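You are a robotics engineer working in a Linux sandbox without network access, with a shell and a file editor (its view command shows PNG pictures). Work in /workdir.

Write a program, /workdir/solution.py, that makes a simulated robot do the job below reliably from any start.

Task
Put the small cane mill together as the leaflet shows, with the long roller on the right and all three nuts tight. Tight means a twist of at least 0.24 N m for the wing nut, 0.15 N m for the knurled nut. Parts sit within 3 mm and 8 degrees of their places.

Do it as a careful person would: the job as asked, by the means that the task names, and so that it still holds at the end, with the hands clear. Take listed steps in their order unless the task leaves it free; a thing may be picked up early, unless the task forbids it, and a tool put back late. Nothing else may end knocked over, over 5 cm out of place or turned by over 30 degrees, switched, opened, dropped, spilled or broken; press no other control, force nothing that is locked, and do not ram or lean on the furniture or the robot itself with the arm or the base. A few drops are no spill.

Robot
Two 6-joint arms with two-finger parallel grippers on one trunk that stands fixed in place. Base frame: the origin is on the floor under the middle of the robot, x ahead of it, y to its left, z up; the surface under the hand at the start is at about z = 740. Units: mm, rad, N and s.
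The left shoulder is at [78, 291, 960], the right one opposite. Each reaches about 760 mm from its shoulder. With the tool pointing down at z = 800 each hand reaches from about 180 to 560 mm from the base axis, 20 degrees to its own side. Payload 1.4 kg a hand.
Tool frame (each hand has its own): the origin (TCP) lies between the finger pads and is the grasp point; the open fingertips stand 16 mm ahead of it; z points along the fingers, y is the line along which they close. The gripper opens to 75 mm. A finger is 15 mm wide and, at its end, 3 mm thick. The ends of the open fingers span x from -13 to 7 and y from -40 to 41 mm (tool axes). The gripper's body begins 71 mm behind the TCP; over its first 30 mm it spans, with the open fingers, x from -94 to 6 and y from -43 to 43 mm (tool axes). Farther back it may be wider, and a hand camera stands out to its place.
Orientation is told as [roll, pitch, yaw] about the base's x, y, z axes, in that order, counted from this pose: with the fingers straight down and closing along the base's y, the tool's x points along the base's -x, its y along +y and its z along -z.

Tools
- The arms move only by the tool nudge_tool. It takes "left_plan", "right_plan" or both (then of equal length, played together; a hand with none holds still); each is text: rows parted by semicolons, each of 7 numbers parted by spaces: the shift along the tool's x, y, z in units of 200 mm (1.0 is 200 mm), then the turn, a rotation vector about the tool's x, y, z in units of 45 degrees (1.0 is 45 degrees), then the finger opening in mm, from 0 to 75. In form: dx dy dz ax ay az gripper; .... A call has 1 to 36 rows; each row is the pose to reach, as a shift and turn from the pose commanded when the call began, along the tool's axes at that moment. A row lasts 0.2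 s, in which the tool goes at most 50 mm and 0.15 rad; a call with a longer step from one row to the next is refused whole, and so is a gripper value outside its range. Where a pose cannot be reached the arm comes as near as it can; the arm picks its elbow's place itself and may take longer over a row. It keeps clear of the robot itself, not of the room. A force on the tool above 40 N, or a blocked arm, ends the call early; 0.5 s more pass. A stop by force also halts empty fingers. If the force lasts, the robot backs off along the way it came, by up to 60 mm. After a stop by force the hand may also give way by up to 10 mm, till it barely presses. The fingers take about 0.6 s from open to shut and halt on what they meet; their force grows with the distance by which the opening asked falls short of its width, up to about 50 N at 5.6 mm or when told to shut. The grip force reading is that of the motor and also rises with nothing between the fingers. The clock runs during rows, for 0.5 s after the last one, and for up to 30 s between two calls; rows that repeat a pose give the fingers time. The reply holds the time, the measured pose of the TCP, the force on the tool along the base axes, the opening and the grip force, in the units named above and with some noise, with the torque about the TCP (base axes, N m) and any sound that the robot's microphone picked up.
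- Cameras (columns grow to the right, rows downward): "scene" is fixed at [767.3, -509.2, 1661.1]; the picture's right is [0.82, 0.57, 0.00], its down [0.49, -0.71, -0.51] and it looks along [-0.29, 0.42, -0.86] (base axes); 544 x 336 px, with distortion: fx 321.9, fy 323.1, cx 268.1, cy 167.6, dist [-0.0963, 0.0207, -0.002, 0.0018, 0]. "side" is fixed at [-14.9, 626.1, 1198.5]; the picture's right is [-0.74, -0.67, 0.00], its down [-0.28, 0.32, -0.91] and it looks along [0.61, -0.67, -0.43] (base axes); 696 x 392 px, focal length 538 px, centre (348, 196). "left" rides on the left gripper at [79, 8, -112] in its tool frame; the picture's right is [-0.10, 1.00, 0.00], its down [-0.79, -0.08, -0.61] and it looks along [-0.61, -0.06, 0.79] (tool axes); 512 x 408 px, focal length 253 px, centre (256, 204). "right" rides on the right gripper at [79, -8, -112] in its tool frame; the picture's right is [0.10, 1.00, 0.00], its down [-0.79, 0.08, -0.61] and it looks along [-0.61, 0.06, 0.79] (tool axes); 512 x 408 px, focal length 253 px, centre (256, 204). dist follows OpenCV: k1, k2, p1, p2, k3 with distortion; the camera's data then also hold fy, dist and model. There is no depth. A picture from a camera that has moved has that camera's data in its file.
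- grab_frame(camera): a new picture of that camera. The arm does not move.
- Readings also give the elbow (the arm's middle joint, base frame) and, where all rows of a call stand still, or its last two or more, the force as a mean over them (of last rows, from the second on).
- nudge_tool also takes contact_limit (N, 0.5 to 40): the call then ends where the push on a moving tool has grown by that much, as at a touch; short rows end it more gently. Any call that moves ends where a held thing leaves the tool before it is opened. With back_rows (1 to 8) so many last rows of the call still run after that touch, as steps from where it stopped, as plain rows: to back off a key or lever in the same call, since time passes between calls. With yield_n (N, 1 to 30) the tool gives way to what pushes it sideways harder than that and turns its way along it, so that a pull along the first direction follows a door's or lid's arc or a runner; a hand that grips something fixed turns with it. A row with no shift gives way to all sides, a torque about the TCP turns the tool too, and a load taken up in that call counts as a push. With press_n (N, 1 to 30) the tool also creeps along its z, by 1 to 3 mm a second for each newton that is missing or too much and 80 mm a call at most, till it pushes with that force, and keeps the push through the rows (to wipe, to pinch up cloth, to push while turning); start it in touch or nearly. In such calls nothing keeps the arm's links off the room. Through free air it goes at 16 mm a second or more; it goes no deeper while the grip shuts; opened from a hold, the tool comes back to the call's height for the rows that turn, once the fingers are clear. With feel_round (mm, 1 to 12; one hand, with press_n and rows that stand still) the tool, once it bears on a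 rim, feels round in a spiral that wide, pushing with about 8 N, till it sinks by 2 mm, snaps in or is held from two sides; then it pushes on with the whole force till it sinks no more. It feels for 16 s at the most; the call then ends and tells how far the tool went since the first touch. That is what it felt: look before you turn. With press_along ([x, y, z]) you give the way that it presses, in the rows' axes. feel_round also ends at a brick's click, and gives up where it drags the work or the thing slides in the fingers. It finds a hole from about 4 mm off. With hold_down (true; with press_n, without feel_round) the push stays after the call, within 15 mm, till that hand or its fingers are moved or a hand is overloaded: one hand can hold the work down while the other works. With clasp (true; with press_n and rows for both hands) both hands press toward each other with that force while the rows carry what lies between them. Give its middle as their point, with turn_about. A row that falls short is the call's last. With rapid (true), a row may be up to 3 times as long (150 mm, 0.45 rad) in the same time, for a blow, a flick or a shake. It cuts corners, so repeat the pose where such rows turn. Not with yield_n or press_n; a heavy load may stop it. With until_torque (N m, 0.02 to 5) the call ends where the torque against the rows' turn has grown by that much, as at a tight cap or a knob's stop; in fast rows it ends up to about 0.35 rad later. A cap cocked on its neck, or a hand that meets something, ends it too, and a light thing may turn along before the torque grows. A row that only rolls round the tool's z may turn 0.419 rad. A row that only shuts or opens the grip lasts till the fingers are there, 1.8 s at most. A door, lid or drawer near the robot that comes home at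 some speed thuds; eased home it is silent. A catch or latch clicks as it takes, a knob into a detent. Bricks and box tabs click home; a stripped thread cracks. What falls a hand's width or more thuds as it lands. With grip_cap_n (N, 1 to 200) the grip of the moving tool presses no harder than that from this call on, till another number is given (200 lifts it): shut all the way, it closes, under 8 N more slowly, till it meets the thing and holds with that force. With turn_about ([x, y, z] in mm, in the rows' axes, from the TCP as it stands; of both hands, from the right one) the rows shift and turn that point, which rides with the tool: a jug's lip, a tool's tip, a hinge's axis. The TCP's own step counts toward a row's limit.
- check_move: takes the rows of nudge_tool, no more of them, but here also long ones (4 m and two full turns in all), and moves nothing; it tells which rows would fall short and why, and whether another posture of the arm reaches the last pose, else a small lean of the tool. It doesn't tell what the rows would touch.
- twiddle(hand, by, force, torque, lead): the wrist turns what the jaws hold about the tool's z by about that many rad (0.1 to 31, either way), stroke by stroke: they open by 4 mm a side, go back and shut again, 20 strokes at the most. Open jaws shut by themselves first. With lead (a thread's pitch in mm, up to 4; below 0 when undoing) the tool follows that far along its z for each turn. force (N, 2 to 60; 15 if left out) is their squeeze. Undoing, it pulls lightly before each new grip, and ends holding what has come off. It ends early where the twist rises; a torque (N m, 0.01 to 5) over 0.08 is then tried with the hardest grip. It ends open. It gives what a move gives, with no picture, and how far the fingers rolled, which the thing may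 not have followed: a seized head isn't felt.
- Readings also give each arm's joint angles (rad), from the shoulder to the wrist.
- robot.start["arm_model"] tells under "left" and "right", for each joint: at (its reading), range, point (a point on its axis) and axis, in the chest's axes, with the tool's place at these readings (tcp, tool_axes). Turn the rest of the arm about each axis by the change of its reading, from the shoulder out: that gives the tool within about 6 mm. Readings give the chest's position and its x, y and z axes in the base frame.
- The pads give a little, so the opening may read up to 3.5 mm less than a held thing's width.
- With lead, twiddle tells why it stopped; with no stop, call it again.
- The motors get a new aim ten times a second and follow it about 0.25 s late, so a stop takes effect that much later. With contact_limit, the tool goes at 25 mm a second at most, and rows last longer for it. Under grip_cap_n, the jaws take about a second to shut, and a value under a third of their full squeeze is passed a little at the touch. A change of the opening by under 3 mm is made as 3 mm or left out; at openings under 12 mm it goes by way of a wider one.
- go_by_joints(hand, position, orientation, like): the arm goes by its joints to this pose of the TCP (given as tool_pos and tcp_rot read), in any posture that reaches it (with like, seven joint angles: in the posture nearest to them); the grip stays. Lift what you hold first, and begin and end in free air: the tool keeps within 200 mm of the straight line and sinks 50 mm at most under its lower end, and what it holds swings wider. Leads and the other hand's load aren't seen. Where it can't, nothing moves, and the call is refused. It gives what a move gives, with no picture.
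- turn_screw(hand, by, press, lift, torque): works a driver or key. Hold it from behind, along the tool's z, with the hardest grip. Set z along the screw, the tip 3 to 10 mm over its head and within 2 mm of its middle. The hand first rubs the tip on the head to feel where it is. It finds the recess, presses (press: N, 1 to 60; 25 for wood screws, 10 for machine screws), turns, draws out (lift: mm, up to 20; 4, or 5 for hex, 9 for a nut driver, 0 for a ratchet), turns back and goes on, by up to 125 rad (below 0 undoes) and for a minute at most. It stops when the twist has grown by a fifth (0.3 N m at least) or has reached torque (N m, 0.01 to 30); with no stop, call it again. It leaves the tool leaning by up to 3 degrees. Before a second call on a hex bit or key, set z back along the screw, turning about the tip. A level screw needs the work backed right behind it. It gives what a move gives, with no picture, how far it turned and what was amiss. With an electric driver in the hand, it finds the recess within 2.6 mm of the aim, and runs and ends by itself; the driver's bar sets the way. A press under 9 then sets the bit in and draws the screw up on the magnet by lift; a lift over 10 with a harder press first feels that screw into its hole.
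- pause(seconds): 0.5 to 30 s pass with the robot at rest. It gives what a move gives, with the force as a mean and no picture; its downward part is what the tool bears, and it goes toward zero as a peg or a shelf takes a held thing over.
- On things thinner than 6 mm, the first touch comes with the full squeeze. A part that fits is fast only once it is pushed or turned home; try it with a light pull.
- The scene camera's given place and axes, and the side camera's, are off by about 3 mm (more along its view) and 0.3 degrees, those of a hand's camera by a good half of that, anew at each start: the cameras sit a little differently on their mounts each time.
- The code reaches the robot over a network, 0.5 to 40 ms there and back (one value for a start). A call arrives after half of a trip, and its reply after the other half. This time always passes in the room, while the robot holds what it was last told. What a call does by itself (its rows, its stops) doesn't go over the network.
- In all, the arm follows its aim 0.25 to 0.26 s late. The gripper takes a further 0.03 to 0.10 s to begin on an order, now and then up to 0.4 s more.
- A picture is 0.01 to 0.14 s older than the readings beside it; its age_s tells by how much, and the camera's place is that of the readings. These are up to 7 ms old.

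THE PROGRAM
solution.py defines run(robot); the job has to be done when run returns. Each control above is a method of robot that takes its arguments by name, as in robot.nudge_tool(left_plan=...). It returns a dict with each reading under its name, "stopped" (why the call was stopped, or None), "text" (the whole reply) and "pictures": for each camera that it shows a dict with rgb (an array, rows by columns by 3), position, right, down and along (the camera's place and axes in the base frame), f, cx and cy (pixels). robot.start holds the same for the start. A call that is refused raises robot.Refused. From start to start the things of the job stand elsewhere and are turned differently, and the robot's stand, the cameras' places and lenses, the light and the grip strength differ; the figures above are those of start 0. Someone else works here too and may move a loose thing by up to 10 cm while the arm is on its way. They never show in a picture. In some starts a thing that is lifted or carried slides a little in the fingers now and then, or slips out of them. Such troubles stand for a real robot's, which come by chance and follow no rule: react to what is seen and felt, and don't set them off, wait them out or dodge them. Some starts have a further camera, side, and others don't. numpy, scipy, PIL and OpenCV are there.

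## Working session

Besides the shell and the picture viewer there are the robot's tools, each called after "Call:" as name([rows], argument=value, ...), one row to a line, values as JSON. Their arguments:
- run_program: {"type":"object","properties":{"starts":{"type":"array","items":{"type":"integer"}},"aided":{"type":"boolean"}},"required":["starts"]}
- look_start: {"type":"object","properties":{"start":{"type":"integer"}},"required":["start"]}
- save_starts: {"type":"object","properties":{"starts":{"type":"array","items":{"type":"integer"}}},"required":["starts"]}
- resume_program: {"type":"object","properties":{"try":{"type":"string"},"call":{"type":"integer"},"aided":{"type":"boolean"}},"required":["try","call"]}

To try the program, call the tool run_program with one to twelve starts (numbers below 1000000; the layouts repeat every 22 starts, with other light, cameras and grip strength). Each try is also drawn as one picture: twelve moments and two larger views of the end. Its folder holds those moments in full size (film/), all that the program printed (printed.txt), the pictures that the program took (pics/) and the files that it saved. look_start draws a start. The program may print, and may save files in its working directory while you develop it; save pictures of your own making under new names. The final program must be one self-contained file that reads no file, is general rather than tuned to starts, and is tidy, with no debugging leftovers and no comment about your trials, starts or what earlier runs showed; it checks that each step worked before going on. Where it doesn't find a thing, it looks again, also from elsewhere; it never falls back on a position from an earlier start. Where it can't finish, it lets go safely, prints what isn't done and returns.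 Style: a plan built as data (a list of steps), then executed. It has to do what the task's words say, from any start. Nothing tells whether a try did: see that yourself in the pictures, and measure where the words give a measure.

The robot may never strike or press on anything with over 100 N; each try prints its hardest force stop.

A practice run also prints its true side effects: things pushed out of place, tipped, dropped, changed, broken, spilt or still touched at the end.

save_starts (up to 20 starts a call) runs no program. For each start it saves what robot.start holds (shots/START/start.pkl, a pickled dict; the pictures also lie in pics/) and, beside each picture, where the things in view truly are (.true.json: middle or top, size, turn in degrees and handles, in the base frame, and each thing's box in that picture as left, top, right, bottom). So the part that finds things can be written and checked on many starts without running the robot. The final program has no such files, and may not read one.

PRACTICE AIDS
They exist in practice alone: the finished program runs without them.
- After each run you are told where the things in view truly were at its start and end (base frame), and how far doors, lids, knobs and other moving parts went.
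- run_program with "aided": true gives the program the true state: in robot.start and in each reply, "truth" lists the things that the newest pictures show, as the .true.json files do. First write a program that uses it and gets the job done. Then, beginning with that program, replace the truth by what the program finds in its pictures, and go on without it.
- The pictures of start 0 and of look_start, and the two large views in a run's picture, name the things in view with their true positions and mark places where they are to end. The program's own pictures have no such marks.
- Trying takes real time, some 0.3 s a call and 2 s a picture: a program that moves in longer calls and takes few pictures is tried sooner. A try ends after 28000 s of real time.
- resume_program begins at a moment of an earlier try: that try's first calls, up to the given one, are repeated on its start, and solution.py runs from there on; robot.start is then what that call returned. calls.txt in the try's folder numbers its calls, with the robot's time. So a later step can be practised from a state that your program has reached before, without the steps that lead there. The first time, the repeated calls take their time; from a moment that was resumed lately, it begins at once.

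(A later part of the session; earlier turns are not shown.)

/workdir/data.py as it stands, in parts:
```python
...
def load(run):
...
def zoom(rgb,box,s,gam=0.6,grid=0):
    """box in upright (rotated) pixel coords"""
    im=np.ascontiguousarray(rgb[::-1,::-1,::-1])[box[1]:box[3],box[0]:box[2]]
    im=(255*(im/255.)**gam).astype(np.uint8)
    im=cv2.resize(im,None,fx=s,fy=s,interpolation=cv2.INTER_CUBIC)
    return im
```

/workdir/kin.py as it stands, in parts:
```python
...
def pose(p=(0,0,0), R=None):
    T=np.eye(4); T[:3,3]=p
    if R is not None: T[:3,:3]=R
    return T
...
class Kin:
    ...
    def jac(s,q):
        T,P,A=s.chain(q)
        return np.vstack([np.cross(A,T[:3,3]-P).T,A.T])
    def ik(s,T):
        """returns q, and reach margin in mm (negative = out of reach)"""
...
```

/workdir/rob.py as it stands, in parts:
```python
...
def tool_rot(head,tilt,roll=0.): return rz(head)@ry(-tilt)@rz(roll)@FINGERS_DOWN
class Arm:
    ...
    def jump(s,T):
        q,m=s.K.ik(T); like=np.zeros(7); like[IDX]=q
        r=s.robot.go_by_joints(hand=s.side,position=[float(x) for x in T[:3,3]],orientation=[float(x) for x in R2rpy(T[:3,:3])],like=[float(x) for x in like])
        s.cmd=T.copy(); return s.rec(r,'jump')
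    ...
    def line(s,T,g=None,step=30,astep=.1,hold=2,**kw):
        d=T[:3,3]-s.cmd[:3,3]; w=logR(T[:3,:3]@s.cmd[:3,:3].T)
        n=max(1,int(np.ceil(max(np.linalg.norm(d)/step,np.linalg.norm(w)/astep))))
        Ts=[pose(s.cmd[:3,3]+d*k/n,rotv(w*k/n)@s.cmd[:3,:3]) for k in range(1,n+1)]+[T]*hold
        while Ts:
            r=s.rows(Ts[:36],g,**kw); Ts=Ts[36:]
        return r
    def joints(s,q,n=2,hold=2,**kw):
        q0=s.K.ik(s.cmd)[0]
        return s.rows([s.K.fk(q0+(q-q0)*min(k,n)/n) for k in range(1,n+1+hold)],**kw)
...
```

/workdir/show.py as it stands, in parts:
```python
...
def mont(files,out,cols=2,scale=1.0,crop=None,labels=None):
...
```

```bash
cd /workdir && cat vis.py && cat models.py && cat data.py && cat show.py
```

```text
import numpy as np, cv2
from scipy.spatial import ConvexHull
from kin import *
def unit(v): return v/np.maximum(np.linalg.norm(v,axis=-1,keepdims=True),1e-9)
def apply(T,p): return np.asarray(p)@T[:3,:3].T+T[:3,3]

class Shape:
    """A rigid body as a union of convex solids, and the edges that show on it."""
    def __init__(s,spacing=1.5):
        s.spacing=spacing; s.solids=[]; s.corners=[]; s.samples=[]; s.cones=[]
    def count(s,length): return max(1,int(round(length/s.spacing)))
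    def line(s,a,b,na,nb):
        a,b=np.array(a,float),np.array(b,float); n=s.count(np.linalg.norm(b-a))
        t=(np.arange(n)[:,None]+.5)/n
        s.samples.append(np.stack(np.broadcast_arrays(a+t*(b-a),unit(b-a),na,nb),1))
    def solid(s,points):
        h=ConvexHull(points); s.solids.append(np.unique(h.equations.round(5),axis=0)); s.corners.append(np.asarray(points,float))
    def prism(s,outline,z0,z1,frame=np.eye(4),skip=()):
        """outline: convex, anticlockwise"""
        o=np.array(outline,float); n=len(o); R=frame[:3,:3]; up=R[:,2]
        lo,hi=(apply(frame,np.c_[o,np.full(n,z)]) for z in (z0,z1))
        side=unit(np.cross(np.roll(lo,-1,0)-lo,up))
        s.solid(np.r_[lo,hi])
        for i in range(n):
            j=(i+1)%n
            s.line(hi[i],hi[j],side[i],up); s.line(lo[i],lo[j],side[i],-up); s.line(lo[j],hi[j],side[i],side[j])
        return s
    def box(s,x0,x1,y0,y1,z0,z1):
        (x0,x1),(y0,y1)=sorted((x0,x1)),sorted((y0,y1))
        return s.prism([(x0,y0),(x1,y0),(x1,y1),(x0,y1)],z0,z1)
    def circle(s,r,z,at,slope,up):
        n=s.count(2*np.pi*r); a=np.arange(n)*2*np.pi/n; e=np.c_[np.cos(a),np.sin(a),0*a]
        side=unit(e+[0,0,slope]) if slope is not None else np.array([0,0,up])
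        s.samples.append(np.stack(np.broadcast_arrays(e*r+[*at,z],np.cross([0,0,1],e),side,[0,0,up]),1))
    def cone(s,z0,z1,r0,r1=None,at=(0,0),rims=(True,True)):
        r1=r0 if r1 is None else r1; slope=(r0-r1)/(z1-z0)
        a=np.arange(20)*np.pi/10; e=np.c_[np.cos(a),np.sin(a),0*a]
        s.solid(np.r_[e*r0+[*at,z0],e*r1+[*at,z1]])
        if rims[0]: s.circle(r0,z0,at,slope,-1)
        if rims[1]: s.circle(r1,z1,at,slope,1)
        n=s.count(z1-z0); t=(np.arange(n)+.5)/n
        s.cones.append(np.stack(np.broadcast_arrays(at[0],at[1],z0+t*(z1-z0),r0+t*(r1-r0),slope),1))
        return s
    def hole(s,r,z,at=(0,0)):
        s.circle(r,z,at,None,1); return s
    def square_hole(s,h,z):
        c=[(h,h,z),(-h,h,z),(-h,-h,z),(h,-h,z)]
        for i in range(4): s.line(c[i-1],c[i],[0,0,1],[0,0,1])
        return s
    def done(s,keep=None):
        s.planes=np.vstack(s.solids).astype(np.float32); s.first=np.cumsum([0]+[len(p) for p in s.solids[:-1]])
        s.points=np.vstack(s.corners); s.centre=(s.points.min(0)+s.points.max(0))/2; s.radius=np.linalg.norm(s.points-s.centre,axis=1).max()
        S=np.vstack(s.samples) if s.samples else np.zeros((0,4,3)); s.cones=np.vstack(s.cones) if s.cones else np.zeros((0,5))
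        if keep is None:
            P,T,A,B=S.transpose(1,0,2); U=unit(np.cross(T,A)); a=(np.arange(12)+.5)*np.pi/6
            filled=sum(s.depth(P+.6*(np.cos(x)*A+np.sin(x)*U))<0 for x in a)
            keep=((filled!=6)|((A*B).sum(1)>.999))&(filled<11)
        s.keep=keep; s.samples=S[keep]
        return s
    def depth(s,P):
        return np.maximum.reduceat(P@s.planes[:,:3].T+s.planes[:,3],s.first,axis=1).min(1)
    def hides(s,P,eye,grow=-.2):
        """Which of the points are hidden from the eye by this body."""
        out=np.zeros(len(P),bool); d=unit(P-eye); c=s.centre-eye
        near=np.flatnonzero(np.linalg.norm(c-d*(d@c)[:,None],axis=1)<s.radius+abs(grow))
        if len(near):
            n=s.planes[:,:3]; a=(n@eye+s.planes[:,3]-grow).astype(np.float32); b=(P[near]-eye).astype(np.float32)@n.T
            t=-a/np.where(b==0,1e-9,b)
            enter=np.maximum.reduceat(np.where(b<0,t,0),s.first,axis=1); leave=np.minimum.reduceat(np.where(b>=0,t,1),s.first,axis=1)
            out[near]=(enter<leave).any(1)
        return out
    def edges(s,eye,pick=None):
        """Points and tangents of the edges and outlines that face the eye."""
        P,T,A,B=s.samples.transpose(1,0,2)
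        ok=[np.maximum((unit(eye-P)*A).sum(1),(unit(eye-P)*B).sum(1))>.02]; Ps,Ts=[P],[T]
        x,y,z,r,k=s.cones.T; dx,dy=eye[0]-x,eye[1]-y; c=(r-k*(eye[2]-z))/np.hypot(dx,dy)
        for sign in (1,-1):
            a=np.arctan2(dy,dx)+sign*np.arccos(np.clip(c,-1,1))
            Ps.append(np.c_[x+r*np.cos(a),y+r*np.sin(a),z]); Ts.append(unit(np.c_[-k*np.cos(a),-k*np.sin(a),np.ones(len(a))])); ok.append(abs(c)<.95)
        P,T=np.vstack(Ps),np.vstack(Ts)
        if pick is None:
            pick=np.flatnonzero(np.concatenate(ok)); pick=pick[~s.hides(P[pick],eye)]
        return P[pick],T[pick],pick

class View:
    def __init__(s,pic,C):
        s.f,s.c=pic['f'],np.array([pic['cx'],pic['cy']])-.5; s.C=C; s.rgb=pic['rgb']
        s.size=np.array(s.rgb.shape[1::-1])
        s.img=cv2.GaussianBlur(((s.rgb/255.)**.6*255).astype(np.float32),(0,0),.6)
    def project(s,P):
        X=apply(inv(s.C),P); return s.f*X[:,:2]/np.maximum(X[:,2:],1)+s.c,X
    def normals(s,X,T):
        t=T@s.C[:3,:3]; t=t[:,:2]-X[:,:2]*t[:,2:]/np.maximum(X[:,2:],1); l=np.linalg.norm(t,axis=1)
        return np.c_[t[:,1],-t[:,0]]/np.maximum(l,1e-9)[:,None],l
    def inside(s,u,X,margin=3):
        return (X[:,2]>20)&(u>margin).all(1)&(u<s.size-1-margin).all(1)
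    def search(s,u,n,reach,img=None):
        """Offset along each normal to the likeliest picture edge, and that edge's strength."""
        img=s.img if img is None else img
        d=np.arange(-reach-1,reach+1.01,.5); t=n[:,::-1]*[1,-1]; line=0
        for k in (-1,0,1):
            xy=((u+k*t)[:,None]+d[:,None]*n[:,None]).astype(np.float32)
            line=line+cv2.remap(img,xy,None,cv2.INTER_CUBIC,borderMode=cv2.BORDER_REPLICATE).reshape(len(u),len(d),-1)/3
        g=np.linalg.norm(line[:,2:]-line[:,:-2],axis=2); d=d[2:-2]
        a,b,c=g[:,:-2],g[:,1:-1],g[:,2:]
        score=np.where((b>a)&(b>=c),np.sqrt(b)*np.exp(-(d/reach)**2),0); k=score.argmax(1); i=np.arange(len(u))
        a,b,c=a[i,k],b[i,k],c[i,k]
        return d[k]+.25*(c-a)/np.maximum(2*b-a-c,1e-6)*(score[i,k]>0),b*(score[i,k]>0)
    def gradient(s,X,n):
        """How a pixel moves along its normal as the point moves in the base frame."""
        return (s.f/X[:,2:]*np.c_[n,-(n*X[:,:2]).sum(1)/X[:,2]])@s.C[:3,:3].T
    def mask(s,shape,T):
        m=np.zeros(s.rgb.shape[:2],np.uint8)
        for c in shape.corners:
            u,X=s.project(apply(T,c))
            if (X[:,2]>5).all(): cv2.fillConvexPoly(m,cv2.convexHull((u*16).astype(np.int32)),1,shift=4)
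        return m
from vis import *
DIM=dict(
base=dict(fx=49,fy=114.5,fz=6,bx=35,by=104,bz=36.3,tx=35,ty=64,tz=45,tw=3,sx=83,sy=32,sz=44.7,sw=3,s0=23.5,sy0=30,sx0=82.5,s1=33,
  by0=24,br=14,bh=9.3,bz1=49.5,cx=60,cr=18.5,ch=15.3,cz=45.5,py=86,pz=116.4,pr0=14,pr1=11,sr=4,stz=141),
bush=dict(r0=8.7,z=10,r=12.5,h=20,hole=6.8),
strainer=dict(r=14.5,z=27,r1=12,h=30),
short=dict(r=22,z0=14,z1=72,j=6,zj=84,q=4.3,h=102),
long=dict(r=22,z0=14,z1=72,j=6,zj=84,q=4.3,h=115,t=3,top=127),
plate=dict(x=100,y=16,h=10,a=24,ra=6.8,b=86,rb=4.8),
gear=dict(r=20.5,tip=27,w0=3,w1=1,h=9,hub=9.3,top=19,hole=5),
crank=dict(hub=10,h=12,hole=5,w=7,a0=0,a1=8,end=109,k=102,r0=8,r1=11.5,r2=8.5,z1=22,z2=45,top=60),
wing=dict(r0=8.5,r1=7,h=11,hole=4,t=2,x0=6,x1=14,z1=8,x2=18,z2=17,x3=16,z3=21,x4=12,z4=21,z0=3,z5=11),
knurl=dict(r=12,h=14,hole=3),
block=dict(x=70,y=30,h=22), rest=dict(a=54,b=66,y=30,h=12))
class NS:
    def __init__(s,d): s.__dict__.update(d)
def build(kind,d,s):
    d=NS(d)
    if kind=='base':
        s.box(-d.fx,d.fx,-d.fy,d.fy,0,d.fz).box(-d.bx,d.bx,-d.by,d.by,d.fz,d.bz)
        s.box(d.tx-d.tw,d.tx,-d.ty,d.ty,d.bz,d.tz).box(-d.sx0,-d.bx,-d.sy0,d.sy0,d.s0,d.s1).box(-d.sx,-d.sx+d.sw,-d.sy,d.sy,d.s1,d.sz)
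        s.cone(d.s1,d.cz,d.cr,at=(-d.cx,0)).hole(d.ch,d.cz,(-d.cx,0))
        for k in (1,-1):
            s.box(-d.tx,d.tx,k*(d.ty-d.tw),k*d.ty,d.bz,d.tz).box(-d.tx,-d.tx+d.tw,k*(d.sy-d.sw),k*d.ty,d.bz,d.tz)
            s.box(-d.sx,-d.tx,k*(d.sy-d.sw),k*d.sy,d.s1,d.sz)
            s.cone(d.bz,d.bz1,d.br,at=(0,k*d.by0)).hole(d.bh,d.bz1,(0,k*d.by0))
            s.cone(d.bz,d.pz,d.pr0,d.pr1,(0,k*d.py)).cone(d.pz,d.stz,d.sr,at=(0,k*d.py))
    elif kind=='bush': s.cone(0,d.z,d.r0).cone(d.z,d.h,d.r).hole(d.hole,d.h)
    elif kind=='strainer': s.cone(0,d.z,d.r).cone(d.z,d.h,d.r,d.r1,rims=(False,True))
    elif kind in('short','long'):
        s.cone(0,d.z0,d.j).cone(d.z0,d.z1,d.r).cone(d.z1,d.zj,d.j).box(-d.q,d.q,-d.q,d.q,d.zj,d.h)
        if kind=='long': s.cone(d.h,d.top,d.t)
    elif kind=='plate':
        s.box(-d.x,d.x,-d.y,d.y,0,d.h)
        for k in (1,-1): s.hole(d.ra,d.h,(k*d.a,0)).hole(d.rb,d.h,(k*d.b,0))
    elif kind=='gear':
        s.cone(0,d.h,d.r).box(-d.hub,d.hub,-d.hub,d.hub,d.h,d.top).square_hole(d.hole,d.top)
        for k in range(12): s.prism([(d.r-1,-d.w0),(d.tip,-d.w1),(d.tip,d.w1),(d.r-1,d.w0)],0,d.h,pose(R=rz((k+getattr(d,'ph',0))*np.pi/6)))
    elif kind=='crank':
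        s.box(-d.hub,d.hub,-d.hub,d.hub,0,d.h).square_hole(d.hole,d.h).box(d.hub,d.end,-d.w,d.w,d.a0,d.a1)
        at=(d.k,0); s.cone(d.a1,d.z1,d.r0,d.r1,at,(True,False)).cone(d.z1,d.z2,d.r1,d.r1,at,(False,False)).cone(d.z2,d.top,d.r1,d.r2,at,(False,True))
    elif kind=='wing':
        s.cone(0,d.h,d.r0,d.r1).hole(d.hole,d.h)
        for a in (0,np.pi): s.prism([(d.x0,d.z0),(d.x1,d.z1),(d.x2,d.z2),(d.x3,d.z3),(d.x4,d.z4),(d.x0,d.z5)],-d.t,d.t,pose(R=rz(a)@rx(np.pi/2)))
    elif kind=='knurl': s.cone(0,d.h,d.r).hole(d.hole,d.h)
    elif kind=='block': s.box(-d.x,d.x,-d.y,d.y,0,d.h)
    elif kind=='rest':
        for k in (1,-1): s.box(k*d.a,k*d.b,-d.y,d.y,0,d.h)
    return s
SP=dict(base=2.5,plate=2,block=3,rest=2,crank=1.5,short=1.5,long=1.5)
NAMES={'brass bush':'bush','short roller':'short','long roller':'long','mill gear':'gear','bridge plate':'plate','mill crank':'crank','drain strainer':'strainer','wing nut':'wing','knurled nut':'knurl','bridge rest':'rest','drilled block':'block'}
def shapes(DIM=DIM): return {k:build(k,d,Shape(SP.get(k,1.))).done() for k,d in DIM.items()}
def true_pose(t):
    k=NAMES.get(t['name']); T=pose([*t['centre'][:2],t['foot_top_z'][0]],rz(np.radians(t['yaw'])))
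    if k=='crank': T=T@pose([-52,0,0])
    return k,T
def draw(v,things,S,scale=3,box=None,extra=None):
    im=np.ascontiguousarray((255*(v.rgb[:,:,::-1]/255.)**.6).astype(np.uint8))
    im=cv2.resize(im,None,fx=scale,fy=scale,interpolation=cv2.INTER_CUBIC)
    for k,T in things:
        P,_,_=S[k].edges(apply(inv(T),v.C[:3,3])); P=apply(T,P)
        for k2,T2 in things:
            if T2 is not T: P=P[~S[k2].hides(apply(inv(T2),P),apply(inv(T2),v.C[:3,3]))]
        u,X=v.project(P); u=u[v.inside(u,X,0)]
        for p in (u+.5)*scale-.5: cv2.circle(im,(int(p[0]*16),int(p[1]*16)),int(16*min(1.3,scale/4)),(255,0,255),-1,cv2.LINE_AA,4)
    im=np.ascontiguousarray(im[::-1,::-1])
    if box: im=im[int(box[1]*scale):int(box[3]*scale),int(box[0]*scale):int(box[2]*scale)]
    return im
import pickle, numpy as np, cv2
from kin import *
def load(run):
    log=pickle.load(open(f'/workdir/runs/{run}/log.pkl','rb'))
    out=[]
    for e in log:
        for c,p in e.get('pics',{}).items():
            d=dict(p); d['cam']=c; d['e']=e
            d['C']=pose(p['position'],Rot.from_matrix(np.array([p['right'],p['down'],p['along']]).T).as_matrix())
            if c in('left','right'): d['q']=np.array(e['r'][c+'_joint angles'])[IDX]
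            out.append(d)
    return out
def zoom(rgb,box,s,gam=0.6,grid=0):
    """box in upright (rotated) pixel coords"""
    im=np.ascontiguousarray(rgb[::-1,::-1,::-1])[box[1]:box[3],box[0]:box[2]]
    im=(255*(im/255.)**gam).astype(np.uint8)
    im=cv2.resize(im,None,fx=s,fy=s,interpolation=cv2.INTER_CUBIC)
    return im
import sys,cv2,numpy as np
def mont(files,out,cols=2,scale=1.0,crop=None,labels=None):
    ims=[]
    for i,f in enumerate(files):
        im=cv2.imread(f) if isinstance(f,str) else f
        if crop: im=im[crop[1]:crop[3],crop[0]:crop[2]]
        if scale!=1: im=cv2.resize(im,None,fx=scale,fy=scale,interpolation=cv2.INTER_CUBIC if scale>1 else cv2.INTER_AREA)
        im=im.copy()
        if labels: cv2.putText(im,str(labels[i]),(3,14),0,0.5,(0,255,255),1,cv2.LINE_AA)
        ims.append(im)
    h=max(i.shape[0] for i in ims);w=max(i.shape[1] for i in ims)
    rows=(len(ims)+cols-1)//cols
    M=np.zeros((rows*h,cols*w,3),np.uint8)
    for k,i in enumerate(ims):
        M[k//cols*h:k//cols*h+i.shape[0],k%cols*w:k%cols*w+i.shape[1]]=i
    cv2.imwrite(out,M)
```

View /workdir/start0/pics/000_scene.png

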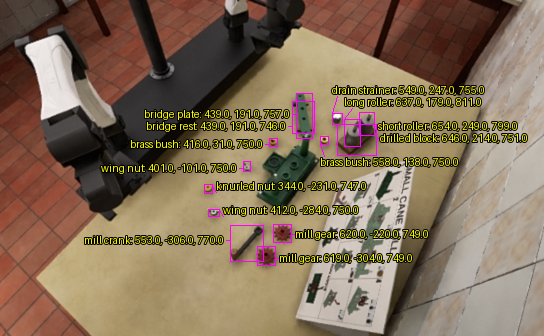

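```bash
cd /workdir && ls v/ runs runs/007_start0 | head -100; cat cal2.py; cat err3.py; cat grip1.py; cat mills.py; cat solution.py; cat shots/0/pics/*scene*.true.json | head -60; ls shots/0 shots/0/pics
```

```text
runs:
003_start0
004_start0
005_start0
006_start0
007_start0
008_start0

runs/007_start0:
calls.txt
film
film.png
log.pkl
pics
printed.txt
solution.py

v/:
a.png
b.png
c.png
import os; os.environ['OMP_NUM_THREADS']='1'; os.environ['OPENBLAS_NUM_THREADS']='1'
import sys,copy
from cal1 import *
import cal1
class Fixed(Shape):
    def __init__(s,sp,counts=None): super().__init__(sp); s.given=counts; s.counts=[]
    def count(s,l):
        n=s.given[len(s.counts)] if s.given else super().count(l); s.counts.append(n); return n
FIX={'bush':['h'],'strainer':['h'],'short':['h'],'long':['top'],'plate':['h','x'],'gear':[],'crank':['a0'],'wing':[],'knurl':['h'],'block':['h'],'rest':['h'],'base':[]}
if os.path.exists('cal.pkl') and 'new' not in sys.argv: D,things,Cs=pickle.load(open('cal.pkl','rb'))
else: D=copy.deepcopy(DIM); Cs=pickle.load(open('Cs.pkl','rb'))
for k in DIM:
    for n in DIM[k]: D[k].setdefault(n,DIM[k][n])
T0=[T for k,T in cal1.things]
V=[View(p,C) for p,C in zip(P,Cs)]
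par=[(k,n) for k in D for n in D[k] if n not in FIX[k]]
nd=len(par); nt=3*len(things); N=nd+nt+6*len(V)
for reach in [float(a) for a in sys.argv[1].split(',')]:
    S={k:build(k,D[k],Fixed(SP.get(k,1.))).done() for k in D}
    dS={}
    for k,n in par:
        d=dict(D[k]); d[n]+=.02; dS[k,n]=build(k,d,Fixed(1,S[k].counts)).done(S[k].keep)
    blocks=[]
    for iv,v in enumerate(V):
        for i,p,u,X,n,pick in samples(v,things,S,FM[P[iv]['cam']]):
            k,T=things[i]; d,st=v.search(u,n,reach); G=v.gradient(X,n); eye=apply(inv(T),v.C[:3,3])
            p0=S[k].edges(eye,pick)[0]; Gl=G@T[:3,:3]
            idx=[j for j,x in enumerate(par) if x[0]==k]
            Jd=np.array([((dS[par[j]].edges(eye,pick)[0]-p0)/.02*Gl).sum(1) for j in idx]).T
            J=np.c_[Jd,G[:,:2],np.cross(p-T[:3,3],G)[:,2],-G,-np.cross(p-v.C[:3,3],G)]
            px=SP.get(k,1.)*v.f/X[:,2]
            blocks.append((np.r_[idx,nd+3*i+np.arange(3),nd+nt+6*iv+np.arange(6)].astype(int),J,d,np.clip(st/12,0,1)**2*np.clip(px/2,0,1),k))
    W=np.zeros(N); e=np.zeros(N)
    W[:nd]=2; e[:nd]=[D[k][n]-DIM[k][n] for k,n in par]
    if reach>4: W[:nd]=1e7
    if reach>2:
        for j,x in enumerate(par):
            if x[1] in('tw','sw','ch','cr','t','w1','w0'): W[j]=1e7
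    for i,(k,T) in enumerate(things):
        W[nd+3*i:nd+3*i+3]=[1e-3,1e-3,1] if k=='base' else [100,100,1e4]
        e[nd+3*i:nd+3*i+3]=[*(T[:2,3]-T0[i][:2,3]),logR(T[:3,:3]@T0[i][:3,:3].T)[2]]
    for i,v in enumerate(V):
        o=nd+nt+6*i; W[o:o+6]=[.03]*3+[300]*3; e[o:o+6]=np.r_[v.C[:3,3]-P[i]['C'][:3,3],logR(v.C[:3,:3]@P[i]['C'][:3,:3].T)]
    x=np.zeros(N)
    for it in range(8):
        A=np.diag(W); b=-W*e
        for idx,J,d,w0,k in blocks:
            w=w0/(1+((d-J@x[idx])/(reach/(2 if it<2 else 4)))**2); A[np.ix_(idx,idx)]+=J.T@(J*w[:,None]); b[idx]+=J.T@(w*d)
        x=np.linalg.solve(A,b)
    for j,(k,n) in enumerate(par): D[k][n]+=float(np.clip(x[j],-1.5,1.5))
    things=[(k,pose(T[:3,3]+[*x[nd+3*i:nd+3*i+2],0],rz(x[nd+3*i+2])@T[:3,:3])) for i,(k,T) in enumerate(things)]
    for i,v in enumerate(V):
        y=x[nd+nt+6*i:nd+nt+6*i+6]; v.C=pose(v.C[:3,3]+y[:3],rotv(y[3:])@v.C[:3,:3])
    print(reach,np.mean(np.concatenate([abs(b[2])<.5 for b in blocks])),flush=True)
pickle.dump((D,things,[v.C for v in V]),open('cal.pkl','wb'))
for k in D: print(k,' '.join('%s=%.2f'%x for x in D[k].items()),' in:%.2f'%np.mean(np.concatenate([abs(b[2])<.5 for b in blocks if b[4]==k])))
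for (k,T),t in zip(things,T0): print(k,T[:2,3]-t[:2,3],round(57.3*logR(T[:3,:3]@t[:3,:3].T)[2],1),end='; ')
from err1 import *
import itertools
for side,ids in (('right',list(range(26))+[27,28,30,31,33,34,35,36,37]),('left',list(range(45,71))+[72,73,77,78,79,80,82,84,85,86,88])):
    K=Kin(side); Q=np.array([P[i]['q'] for i in ids]); Qm=Q.mean(0)
    mount=np.mean([inv(K.fk(q))@P[i]['C'] for q,i in zip(Q,ids)],0); mount[:3,:3]=Rot.from_matrix(mount[:3,:3]).as_matrix()
    Y=[];F={k:[] for k in 'off g e gain quad base mount links sg'.split()}
    for i,q in zip(ids,Q):
        T,Pj,A=K.chain(q); C=T@mount; c=C[:3,3]; Ct=Cs[i]
        Y.append(np.r_[Ct[:3,3]-c,logR(Ct[:3,:3]@C[:3,:3].T)*200])
        tw=lambda a,p: np.r_[np.cross(a,c-p),200*a]
        J=np.array([tw(a,p) for a,p in zip(A,Pj)]).T*1e-3; g=grav(K,q); e=K.ik(P[i]['e']['cmd'])[0]-q
        F['off'].append(J*50);F['g'].append(J*g*5);F['e'].append(J*np.tanh(e/.005)*3);F['gain'].append(J*(q-Qm)*40);F['quad'].append(J*(q-Qm)**2*60);F['sg'].append(J*np.tanh(g/.05)*3)
        F['base'].append(np.c_[np.eye(6)[:,:3]*20,np.array([tw(a,K.foot) for a in np.eye(3)]).T*.03])
        F['mount'].append(np.c_[np.eye(6)[:,:3]@C[:3,:3]*2,np.array([tw(a,c) for a in C[:3,:3].T]).T*.004])
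        F['links'].append(np.array([np.r_[(Pj[k+1]-Pj[k]),0,0,0]*.03 for k in (1,2,3)]+[np.r_[T[:3,3]-Pj[4],0,0,0]*.03]).T)
    Y=np.array(Y)
    for use in ['off mount e','off mount e base','off mount e gain','off mount e links','off mount e base g','off mount e gain g','off mount e gain quad','off mount e base gain quad g links']:
        X=np.concatenate([np.array(F[k]) for k in use.split()],2); w=np.ones(len(ids))
        for it in range(20):
            Xw=(X*w[:,None,None]).reshape(-1,X.shape[2]); x=np.linalg.solve(Xw.T@Xw+np.eye(X.shape[2])*.25,Xw.T@(Y*w[:,None]).ravel())
            r=Y-X@x; w=1/np.sqrt(1+(r**2).mean(1)/1)
        bad=abs(r).max(1)>3
        print(side,use,np.median(abs(r),0)*1.48*[1,1,1,.286,.286,.286],np.array(ids)[bad])
        if use in('off mount e base',): print(x[:6]*50,x[6:12]*[2,2,2,4,4,4],x[12:18]*3,x[18:]*[20,20,20,30,30,30])
        if side=='right' and use=='off mount e base':
            import cal1; from models import *; S=shapes(D)
            for i,q,rr in zip(ids,Q,r):
                v=View(P[i],Cs[i]); o=cal1.samples(v,things,S,cal1.FM[side]); d=np.concatenate([v.search(x[2],x[4],2)[0] for x in o]); e=K.ik(P[i]['e']['cmd'])[0]-q
                rad=rz(-q[0]); print(i,q,(e*1000).round(),(rad@rr[:3]).round(1),(rad@rr[3:]*.286).round(2),'%.2f'%np.mean(abs(d)<.5),P[i]['age_s'])
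            break
    break
from data import *; from show import mont; from models import *
import pickle
def cam(p): return pose(p['position'],Rot.from_matrix(np.array([p['right'],p['down'],p['along']]).T).as_matrix())
def tile(p,T,extra=None,sz=480):
    v=View(p,cam(p)); u,X=v.project(apply(T,np.array([[-10,0,-70.]]))); h=125*v.f/X[0,2]; s=sz/2/h
    A=np.array([[s,0,sz/2-s*u[0,0]],[0,s,sz/2-s*u[0,1]]])
    im=cv2.warpAffine((255*(p['rgb'][:,:,::-1]/255.)**.42).astype(np.uint8),A,(sz,sz),flags=cv2.INTER_CUBIC)
    for c in extra or []:
        w=v.project(apply(T,c))[0]@A[:,:2].T+A[:,2]
        cv2.polylines(im,[cv2.convexHull((w*16).astype(np.int32))],True,(255,0,255),1,cv2.LINE_AA,4)
    return im
def views():
    out=[]
    for s in (0,9,11,8,1,5,13,21):
        d=pickle.load(open(f'shots/{s}/start.pkl','rb'))
        out.append((d['pictures']['side'],pose(d['left_tool_pos'],rpy2R(d['left_tcp_rot'])),75))
    P=load('008_start0')
    for i in (18,22,26,38):
        r=P[i]['e']['r']; out.append((P[i],pose(r['right_tool_pos'],rpy2R(r['right_tcp_rot'])),r['right_opening']))
    return out
if __name__=='__main__':
    mont([tile(p,T) for p,T,g in views()],'v/a.png',4)
import os; os.environ['OPENBLAS_NUM_THREADS']='1'
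from data import *; from models import *; from show import mont
from scipy.optimize import minimize
D,things,Cs=pickle.load(open('cal.pkl','rb')); S=shapes(D)
def cam(p): return pose(p['position'],Rot.from_matrix(np.array([p['right'],p['down'],p['along']]).T).as_matrix())
out={}
for s in range(24):
    p=dict(pickle.load(open(f'shots/{s}/start.pkl','rb'))['pictures']['scene'])
    Km=np.array([[p['f'],0,p['cx']],[0,p['fy'],p['cy']],[0,0,1]]); K2=Km.copy(); K2[1,1]=p['f']
    p['rgb']=cv2.undistort(p['rgb'],Km,p['dist'],None,K2); v=View(p,cam(p))
    g=((v.img[...,1]-v.img[...,0]>12)&(v.img[...,1]-v.img[...,2]>4)).astype(np.float32)*2-1; g=cv2.GaussianBlur(g,(0,0),.7)
    f=lambda x: -(v.mask(S['base'],pose([x[0],x[1],740],rz(x[2]/100)))*g).sum()
    x=min(([x,y,a] for x in (500,520,540,560) for y in range(-160,40,20) for a in (-15,0,15)),key=f)
    x=minimize(f,x,method='Nelder-Mead',options=dict(initial_simplex=np.r_[[x],x+np.eye(3)*8])).x
    M=pose([x[0],x[1],740],rz(x[2]/100)); out[s]=M
    r=lambda y,sg: int(np.hypot(*(apply(M,[0,y,0])[:2]-[60,300*sg])))
    print(s,x[:2].round(),round(x[2]*.573),'L: studL %d bossL %d bossR %d | R: studL %d bossL %d bossR %d studR %d'%(r(85,1),r(24,1),r(-24,1),r(85,-1),r(24,-1),r(-24,-1),r(-85,-1)))
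pickle.dump(out,open('mills.pkl','wb'))
# leaflet, rectified
ims=[]
for i,q in ((11,[(190,465),(1,1),(1,1),(1,1)]),):
    pass
im=cv2.rotate(cv2.imread('runs/003_start0/pics/013_right.png'),cv2.ROTATE_180)
src=np.float32([(1440-1024,872-576),(1683-1024,866-576),(1689-1024,1016-576),(1437-1024,1032-576)])/2+[0,120]
im=(255*(im/255.)**.55).astype(np.uint8)
a=cv2.warpPerspective(im,cv2.getPerspectiveTransform(np.float32(src),np.float32([(0,0),(900,0),(900,800),(0,800)])),(900,800),flags=cv2.INTER_CUBIC)
cv2.imwrite('v/a.png',a)
import sys; sys.path.insert(0,'/workdir')
from rob import *
D=np.radians
def run(robot):
    log=[]
    R,L=Arm(robot,'right',log),Arm(robot,'left',log)
    for a in (R,L):
        a.jump(a.reach([400,-420*a.K.sg,900]))
        for g in (75,60,45,30,20,10,0,75):
            a.line(a.cmd,g=g,hold=5); a.shot(); print(a.r[a.side+'_opening'],a.r[a.side+'_finger_force'])
        a.jump(a.reach([400,-420*a.K.sg,1000]))
    for Lp,Lh,Lt in (([430,130,1010],-60,35),([450,110,930],-70,35)):
      L.line(pose(Lp,tool_rot(D(Lh),D(Lt))))
      for p,h,t,g in (([470,-120,900],30,10,75),([470,-120,900],30,10,20),([440,-100,900],100,0,75),([440,-100,900],100,0,20),([440,-130,900],-60,0,20),([440,-130,900],-60,0,75),([500,-110,900],10,30,75)):
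        R.line(pose(p,tool_rot(D(h),D(t))),g=g,hold=4); print(R.r['stopped'],R.q); R.shot(); L.line(L.cmd,hold=0); L.shot(); L.shot('side'); L.shot('scene')
    pickle.dump(log,open('log.pkl','wb'))
{"time_s": 0.0, "things": [{"name": "brass bush", "centre": [416.0, 31.0, 750.0], "size": [25.0, 25.0, 20.0], "yaw": -126.0, "tilt": 0, "foot_top_z": [740.0, 760.0], "box": [269, 138, 277, 146]}, {"name": "short roller", "centre": [654.0, 249.0, 799.0], "size": [44.0, 44.0, 102.0], "yaw": -104.0, "tilt": 0, "foot_top_z": [748.0, 850.0], "box": [359, 112, 374, 135]}, {"name": "mill gear", "centre": [620.0, -220.0, 749.0], "size": [54.0, 54.0, 19.0], "yaw": -90.0, "tilt": 0, "foot_top_z": [740.0, 759.0], "box": [273, 224, 291, 242]}, {"name": "brass bush", "centre": [558.0, 138.0, 750.0], "size": [25.0, 25.0, 20.0], "yaw": -115.0, "tilt": 0, "foot_top_z": [740.0, 760.0], "box": [320, 136, 328, 144]}, {"name": "long roller", "centre": [637.0, 179.0, 811.0], "size": [44.0, 44.0, 127.0], "yaw": -104.0, "tilt": 0, "foot_top_z": [748.0, 875.0], "box": [344, 119, 360, 146]}, {"name": "mill gear", "centre": [619.0, -304.0, 749.0], "size": [54.0, 54.0, 19.0], "yaw": -97.0, "tilt": 0, "foot_top_z": [740.0, 759.0], "box": [257, 246, 275, 265]}, {"name": "bridge plate", "centre": [439.0, 191.0, 757.0], "size": [200.0, 32.0, 10.0], "yaw": -51.0, "tilt": 0, "foot_top_z": [752.0, 762.0], "box": [296, 93, 312, 138]}, {"name": "mill crank", "centre": [553.0, -306.0, 770.0], "size": [124.0, 23.0, 60.0], "yaw": -95.0, "tilt": 0, "foot_top_z": [740.0, 800.0], "box": [230, 225, 263, 261]}, {"name": "drain strainer", "centre": [549.0, 247.0, 755.0], "size": [29.0, 29.0, 30.0], "yaw": -99.0, "tilt": 0, "foot_top_z": [740.0, 770.0], "box": [332, 113, 342, 124]}, {"name": "wing nut", "centre": [401.0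, -101.0, 750.0], "size": [36.0, 17.0, 21.0], "yaw": -23.0, "tilt": 0, "foot_top_z": [740.0, 761.0], "box": [243, 161, 250, 171]}, {"name": "wing nut", "centre": [412.0, -284.0, 750.0], "size": [36.0, 17.0, 21.0], "yaw": 30.0, "tilt": 0, "foot_top_z": [740.0, 761.0], "box": [208, 209, 219, 216]}, {"name": "knurled nut", "centre": [344.0, -231.0, 747.0], "size": [24.0, 24.0, 14.0], "yaw": -108.0, "tilt": 0, "foot_top_z": [740.0, 754.0], "box": [204, 184, 212, 193]}, {"name": "bridge rest", "centre": [439.0, 191.0, 746.0], "size": [132.0, 60.0, 12.0], "yaw": -51.0, "tilt": 0, "foot_top_z": [740.0, 752.0], "box": [292, 101, 314, 133]}, {"name": "drilled block", "centre": [646.0, 214.0, 751.0], "size": [140.0, 60.0, 22.0], "yaw": -104.0, "tilt": 0, "foot_top_z": [740.0, 762.0], "box": [337, 124, 376, 155]}]}shots/0:
pics
start.pkl

shots/0/pics:
000_left.json
000_left.png
000_left.true.json
000_right.json
000_right.png
000_right.true.json
000_scene.json
000_scene.png
000_scene.true.json
000_side.json
000_side.png
000_side.true.json
```

```bash
cd /workdir && cat > /tmp/m.py <<'E'
import sys; sys.path.insert(0,'/workdir')
from data import *; from show import mont
P=load('007_start0')
ids=[0,4,10,20,28,35,48,60,75]
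ims=[zoom(P[i]['rgb'],(0,0,512,408),1.2) for i in ids]
mont(ims,'v/a.png',3,labels=ids)
E
python3 /tmp/m.py
```

```text
(no output)
```

View /workdir/v/a.png

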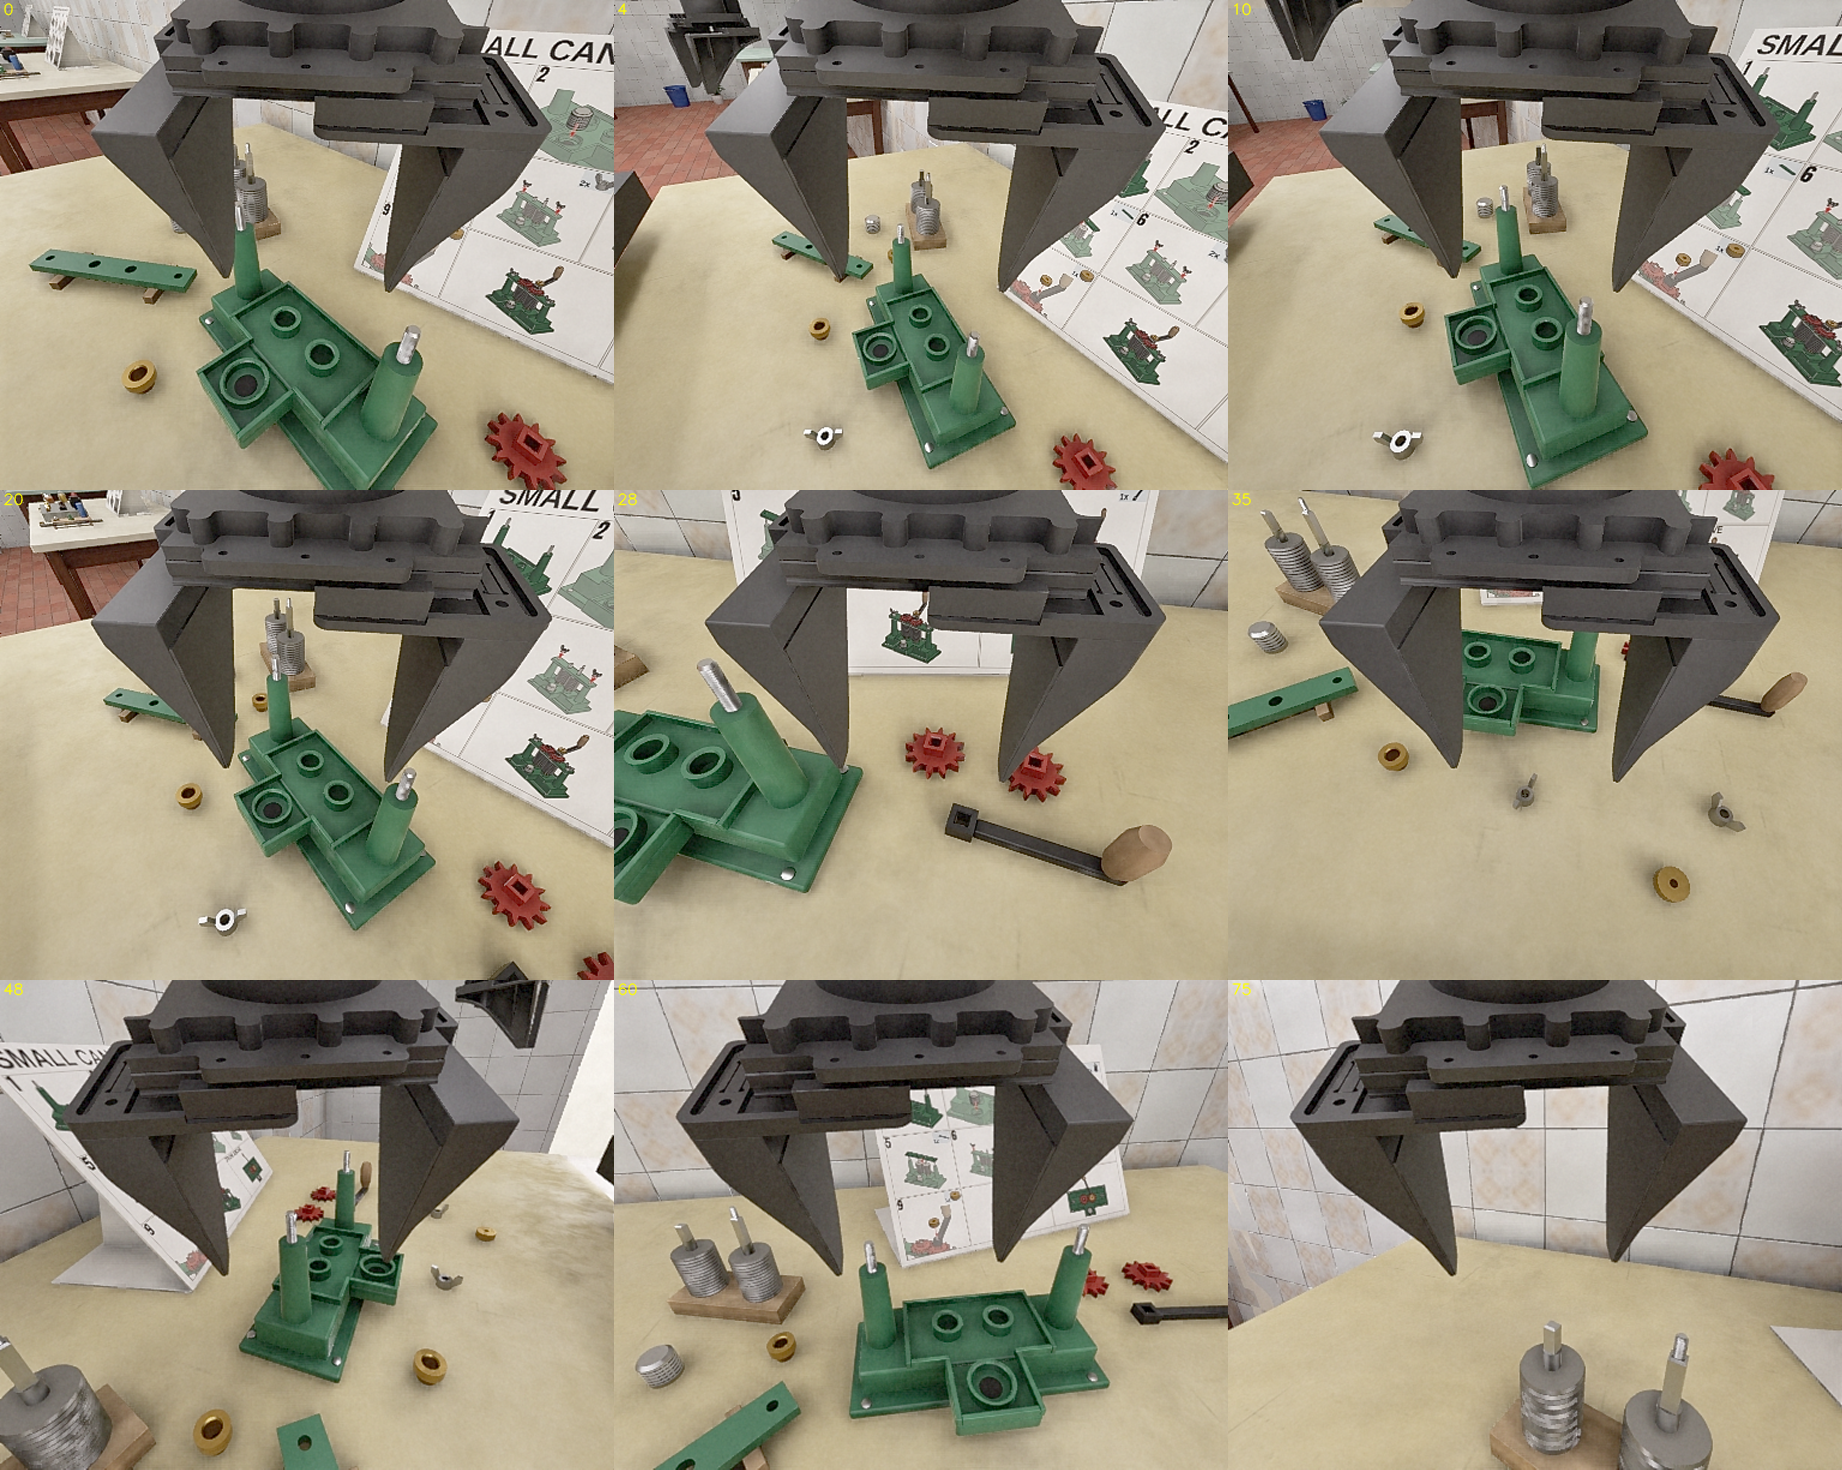

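```bash
cd /workdir && cat > solution.py <<'E'
import sys; sys.path.insert(0,'/workdir')
from rob import *
D=np.radians
KP=np.array([80,80,80,10,10,10.])
def run(robot):
    log=[]
    a=Arm(robot,'right',log)
    a.jump(pose([470,-430,860],tool_rot(D(-10),D(25))))
    a.line(a.cmd,g=0,hold=5)
    a.line(pose([470,-430,770],a.cmd[:3,:3]),step=10,hold=3)
    a.line(pose([470,-430,745],a.cmd[:3,:3]),step=3,hold=3)
    q0=a.q.copy(); J=a.K.jac(q0); J[:3]/=1000
    def show(t):
        r=a.r; e=a.K.ik(a.cmd)[0]-a.q; Jn=a.K.jac(a.q); Jn[:3]/=1000
        F=np.r_[r.get('right_mean force',r['right_force']),r['right_moment']]
        print(t,r['stopped'],a.T[:3,3].round(1),'e',(e*1000).round(),'F',F.round(2),'tau',(-Jn.T@F).round(2))
    show('start')
    for W in ([0,0,-3],[0,0,-6],[0,0,-10],[0,0,-15],[0,0,-20],[3,0,-20],[6,0,-20],[-6,0,-20],[0,0,-20],[0,3,-20],[0,6,-20],[0,-6,-20],[0,0,-20],[0,0,-20,0,0,.3],[0,0,-20,0,0,-.3],[0,0,-25],[0,0,-30],[0,0,-10],[0,0,0]):
        w=np.zeros(6); w[:len(W)]=W
        a.joints(q0+J.T@w/KP,n=6,hold=4); show(W)
        if a.r['stopped']: print(a.r['text']); break
    print(a.r['text'])
    a.jump(pose([470,-430,860],tool_rot(D(-10),D(25))))
    a.line(a.cmd,hold=4); show('up')
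    q0=a.K.ik(a.cmd)[0]
    for j in range(6):
        for s in (1,-1):
            a.joints(q0+s*.1*np.eye(6)[j],n=6,hold=4); show((j,s))
        a.joints(q0,n=6,hold=4)
    pickle.dump(log,open('log.pkl','wb'))
E
```

```text
(no output)
```

Call:
run_program(starts=[0])

```text
start 0: the program ran to its end; ended at 105 s after 43 calls; force stops 0; side effects: none; picture: runs/009_start0/film.png
truly, at the start (base frame, mm): brass bush middle [416.0, 31.0, 750.0], turned -126.0 degrees; short roller middle [654.0, 249.0, 799.0], turned -104.0 degrees; mill gear middle [620.0, -220.0, 749.0], turned -90.0 degrees; brass bush middle [558.0, 138.0, 750.0], turned -115.0 degrees; long roller middle [637.0, 179.0, 811.0], turned -104.0 degrees; mill gear middle [619.0, -304.0, 749.0], turned -97.0 degrees; bridge plate middle [439.0, 191.0, 757.0], turned -51.0 degrees; mill crank middle [553.0, -306.0, 770.0], turned -95.0 degrees; drain strainer middle [549.0, 247.0, 755.0], turned -99.0 degrees; wing nut middle [401.0, -101.0, 750.0], turned -23.0 degrees; wing nut middle [412.0, -284.0, 750.0], turned 30.0 degrees; knurled nut middle [344.0, -231.0, 747.0], turned -108.0 degrees; bridge rest middle [439.0, 191.0, 746.0], turned -51.0 degrees; drilled block middle [646.0, 214.0, 751.0], turned -104.0 degrees
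truly, at the end (base frame, mm): brass bush middle [416.0, 31.0, 750.0], turned -126.0 degrees; short roller middle [654.0, 249.0, 799.0], turned -104.0 degrees; mill gear middle [620.0, -220.0, 749.0], turned -90.0 degrees; brass bush middle [558.0, 138.0, 750.0], turned -115.0 degrees; long roller middle [637.0, 179.0, 811.0], turned -104.0 degrees; mill gear middle [619.0, -304.0, 749.0], turned -97.0 degrees; bridge plate middle [439.0, 191.0, 757.0], turned -51.0 degrees; mill crank middle [553.0, -306.0, 770.0], turned -95.0 degrees; drain strainer middle [549.0, 247.0, 755.0], turned -99.0 degrees; wing nut middle [401.0, -101.0, 750.0], turned -23.0 degrees; wing nut middle [412.0, -284.0, 750.0], turned 30.0 degrees; knurled nut middle [344.0, -231.0, 747.0], turned -108.0 degrees; bridge rest middle [439.0, 191.0, 746.0], turned -51.0 degrees; cane mill leaflet middle [823.0, -170.0, 873.0], turned -77.0 degrees; drilled block middle [646.0, 214.0, 751.0], turned -104.0 degrees
left_elbow: [107.0, 277.0, 1222.1]
right_tool_pos: [475.6, -435.3, 764.2]
right_tcp_rot: [-0.025, -0.451, -0.166]
right_force: [-1.0, -0.2, 1.3]
right_mean force: [-0.66, 0.32, 2.22]
right_moment: [-0.02, -0.06, -0.07]
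right_opening: 0.0
right_finger_force: 38.7
right_joint angles: [-0.318, 0.668, 0.0, 1.869, 0.155, 1.529, -0.136]
right_elbow: [233.9, -357.0, 1167.0]
right joints allow a turn about the tool's z of: [2.269, -1.92]
chest position: [-0.2, 0.1, 960.2]
chest axes: [[1.0, 0.0, 0.0001], [0.0, 1.0, -0.0001], [-0.0001, 0.0001, 1.0]]
up None [ 471.2 -433.2  857.7] e [ -1.  -2.  -8.  23. -18.   5.] F [-1.02  0.44 -1.17 -0.12 -0.07 -0.04] tau [-0.   -0.49 -0.61 -0.23 -0.08 -0.  ]
(0, 1) None [ 479.8 -393.1  857.3] e [  6.  -0. -12.  16. -13.  -0.] F [-3.24  0.25 -1.33 -0.14 -0.06 -0.09] tau [ 0.29 -0.79 -1.39 -0.75 -0.23 -0.02]
(0, -1) None [ 455.9 -471.3  857.9] e [ -5.  -3.  -5.  13. -13.   9.] F [ 1.46  0.15 -0.9  -0.11 -0.02  0.01] tau [-0.32 -0.18  0.23  0.31  0.04  0.03]
(1, 1) None [ 459.6 -431.5  826.5] e [  4.  25. -12.  16. -13.   5.] F [-6.03  1.65  0.86 -0.14 -0.02 -0.05] tau [ 0.18 -0.42 -1.96 -1.4  -0.19 -0.02]
(1, -1) None [ 474.8 -435.5  889.9] e [  4. -26.  -1.   2.  -9.   5.] F [ 4.85 -2.12 -1.98 -0.06 -0.01 -0.02] tau [ 0.24 -0.43  1.06  1.09 -0.15  0.06]
(2, 1) None [ 445.6 -426.1  844.3] e [  4.  18.  18.   9. -13.   5.] F [ 0.6  -1.11  2.83 -0.09 -0.05  0.02] tau [ 0.33  1.27  1.17  0.43 -0.2   0.09]
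(2, -1) None [ 496.8 -442.   894.1] e [  2.  21. -21.   9.  -9.   4.] F [-8.72  2.53 -0.89 -0.06  0.   -0.04] tau [ 0.17 -0.97 -3.04 -2.13 -0.11 -0.05]
(3, 1) None [ 453.6 -428.7  864.8] e [  4.  19.   7.  15. -13.   5.] F [-1.86  0.25  1.5  -0.13 -0.1   0.01] tau [ 0.13  0.55 -0.06 -0.24 -0.14  0.05]
(3, -1) None [ 489.9 -440.   875.4] e [  2.  18.   7. -24.  -9.   4.] F [-3.19  0.95  2.28  0.02  0.19 -0.08] tau [ 0.12  0.51 -0.54 -0.76 -0.08 -0.07]
(4, 1) None [ 471.  -446.   870.3] e [ 2. 18.  7.  9. 19.  4.] F [-2.23 -0.05  1.37  0.1  -0.09  0.09] tau [ 0.26  0.43 -0.22 -0.34  0.01  0.05]
(4, -1) None [ 478.5 -419.9  870.3] e [  2.  18.   7.   6. -18.   5.] F [-1.86  0.24  1.69 -0.12  0.01 -0.06] tau [ 0.18  0.56 -0.07 -0.29 -0.15 -0.  ]
(5, 1) None [ 476.3 -426.5  869.3] e [ 2. 18.  6.  8. 14. 13.] F [-0.91 -0.37  1.65  0.05 -0.08  0.12] tau [ 0.15  0.68  0.31 -0.    0.03  0.1 ]
(5, -1) None [ 474.7 -434.2  868.8] e [  2.  16.   6.   8.  14. -13.] F [-2.18  0.43  1.6   0.1  -0.09 -0.04] tau [ 0.15  0.52 -0.19 -0.35  0.05 -0.09]
```

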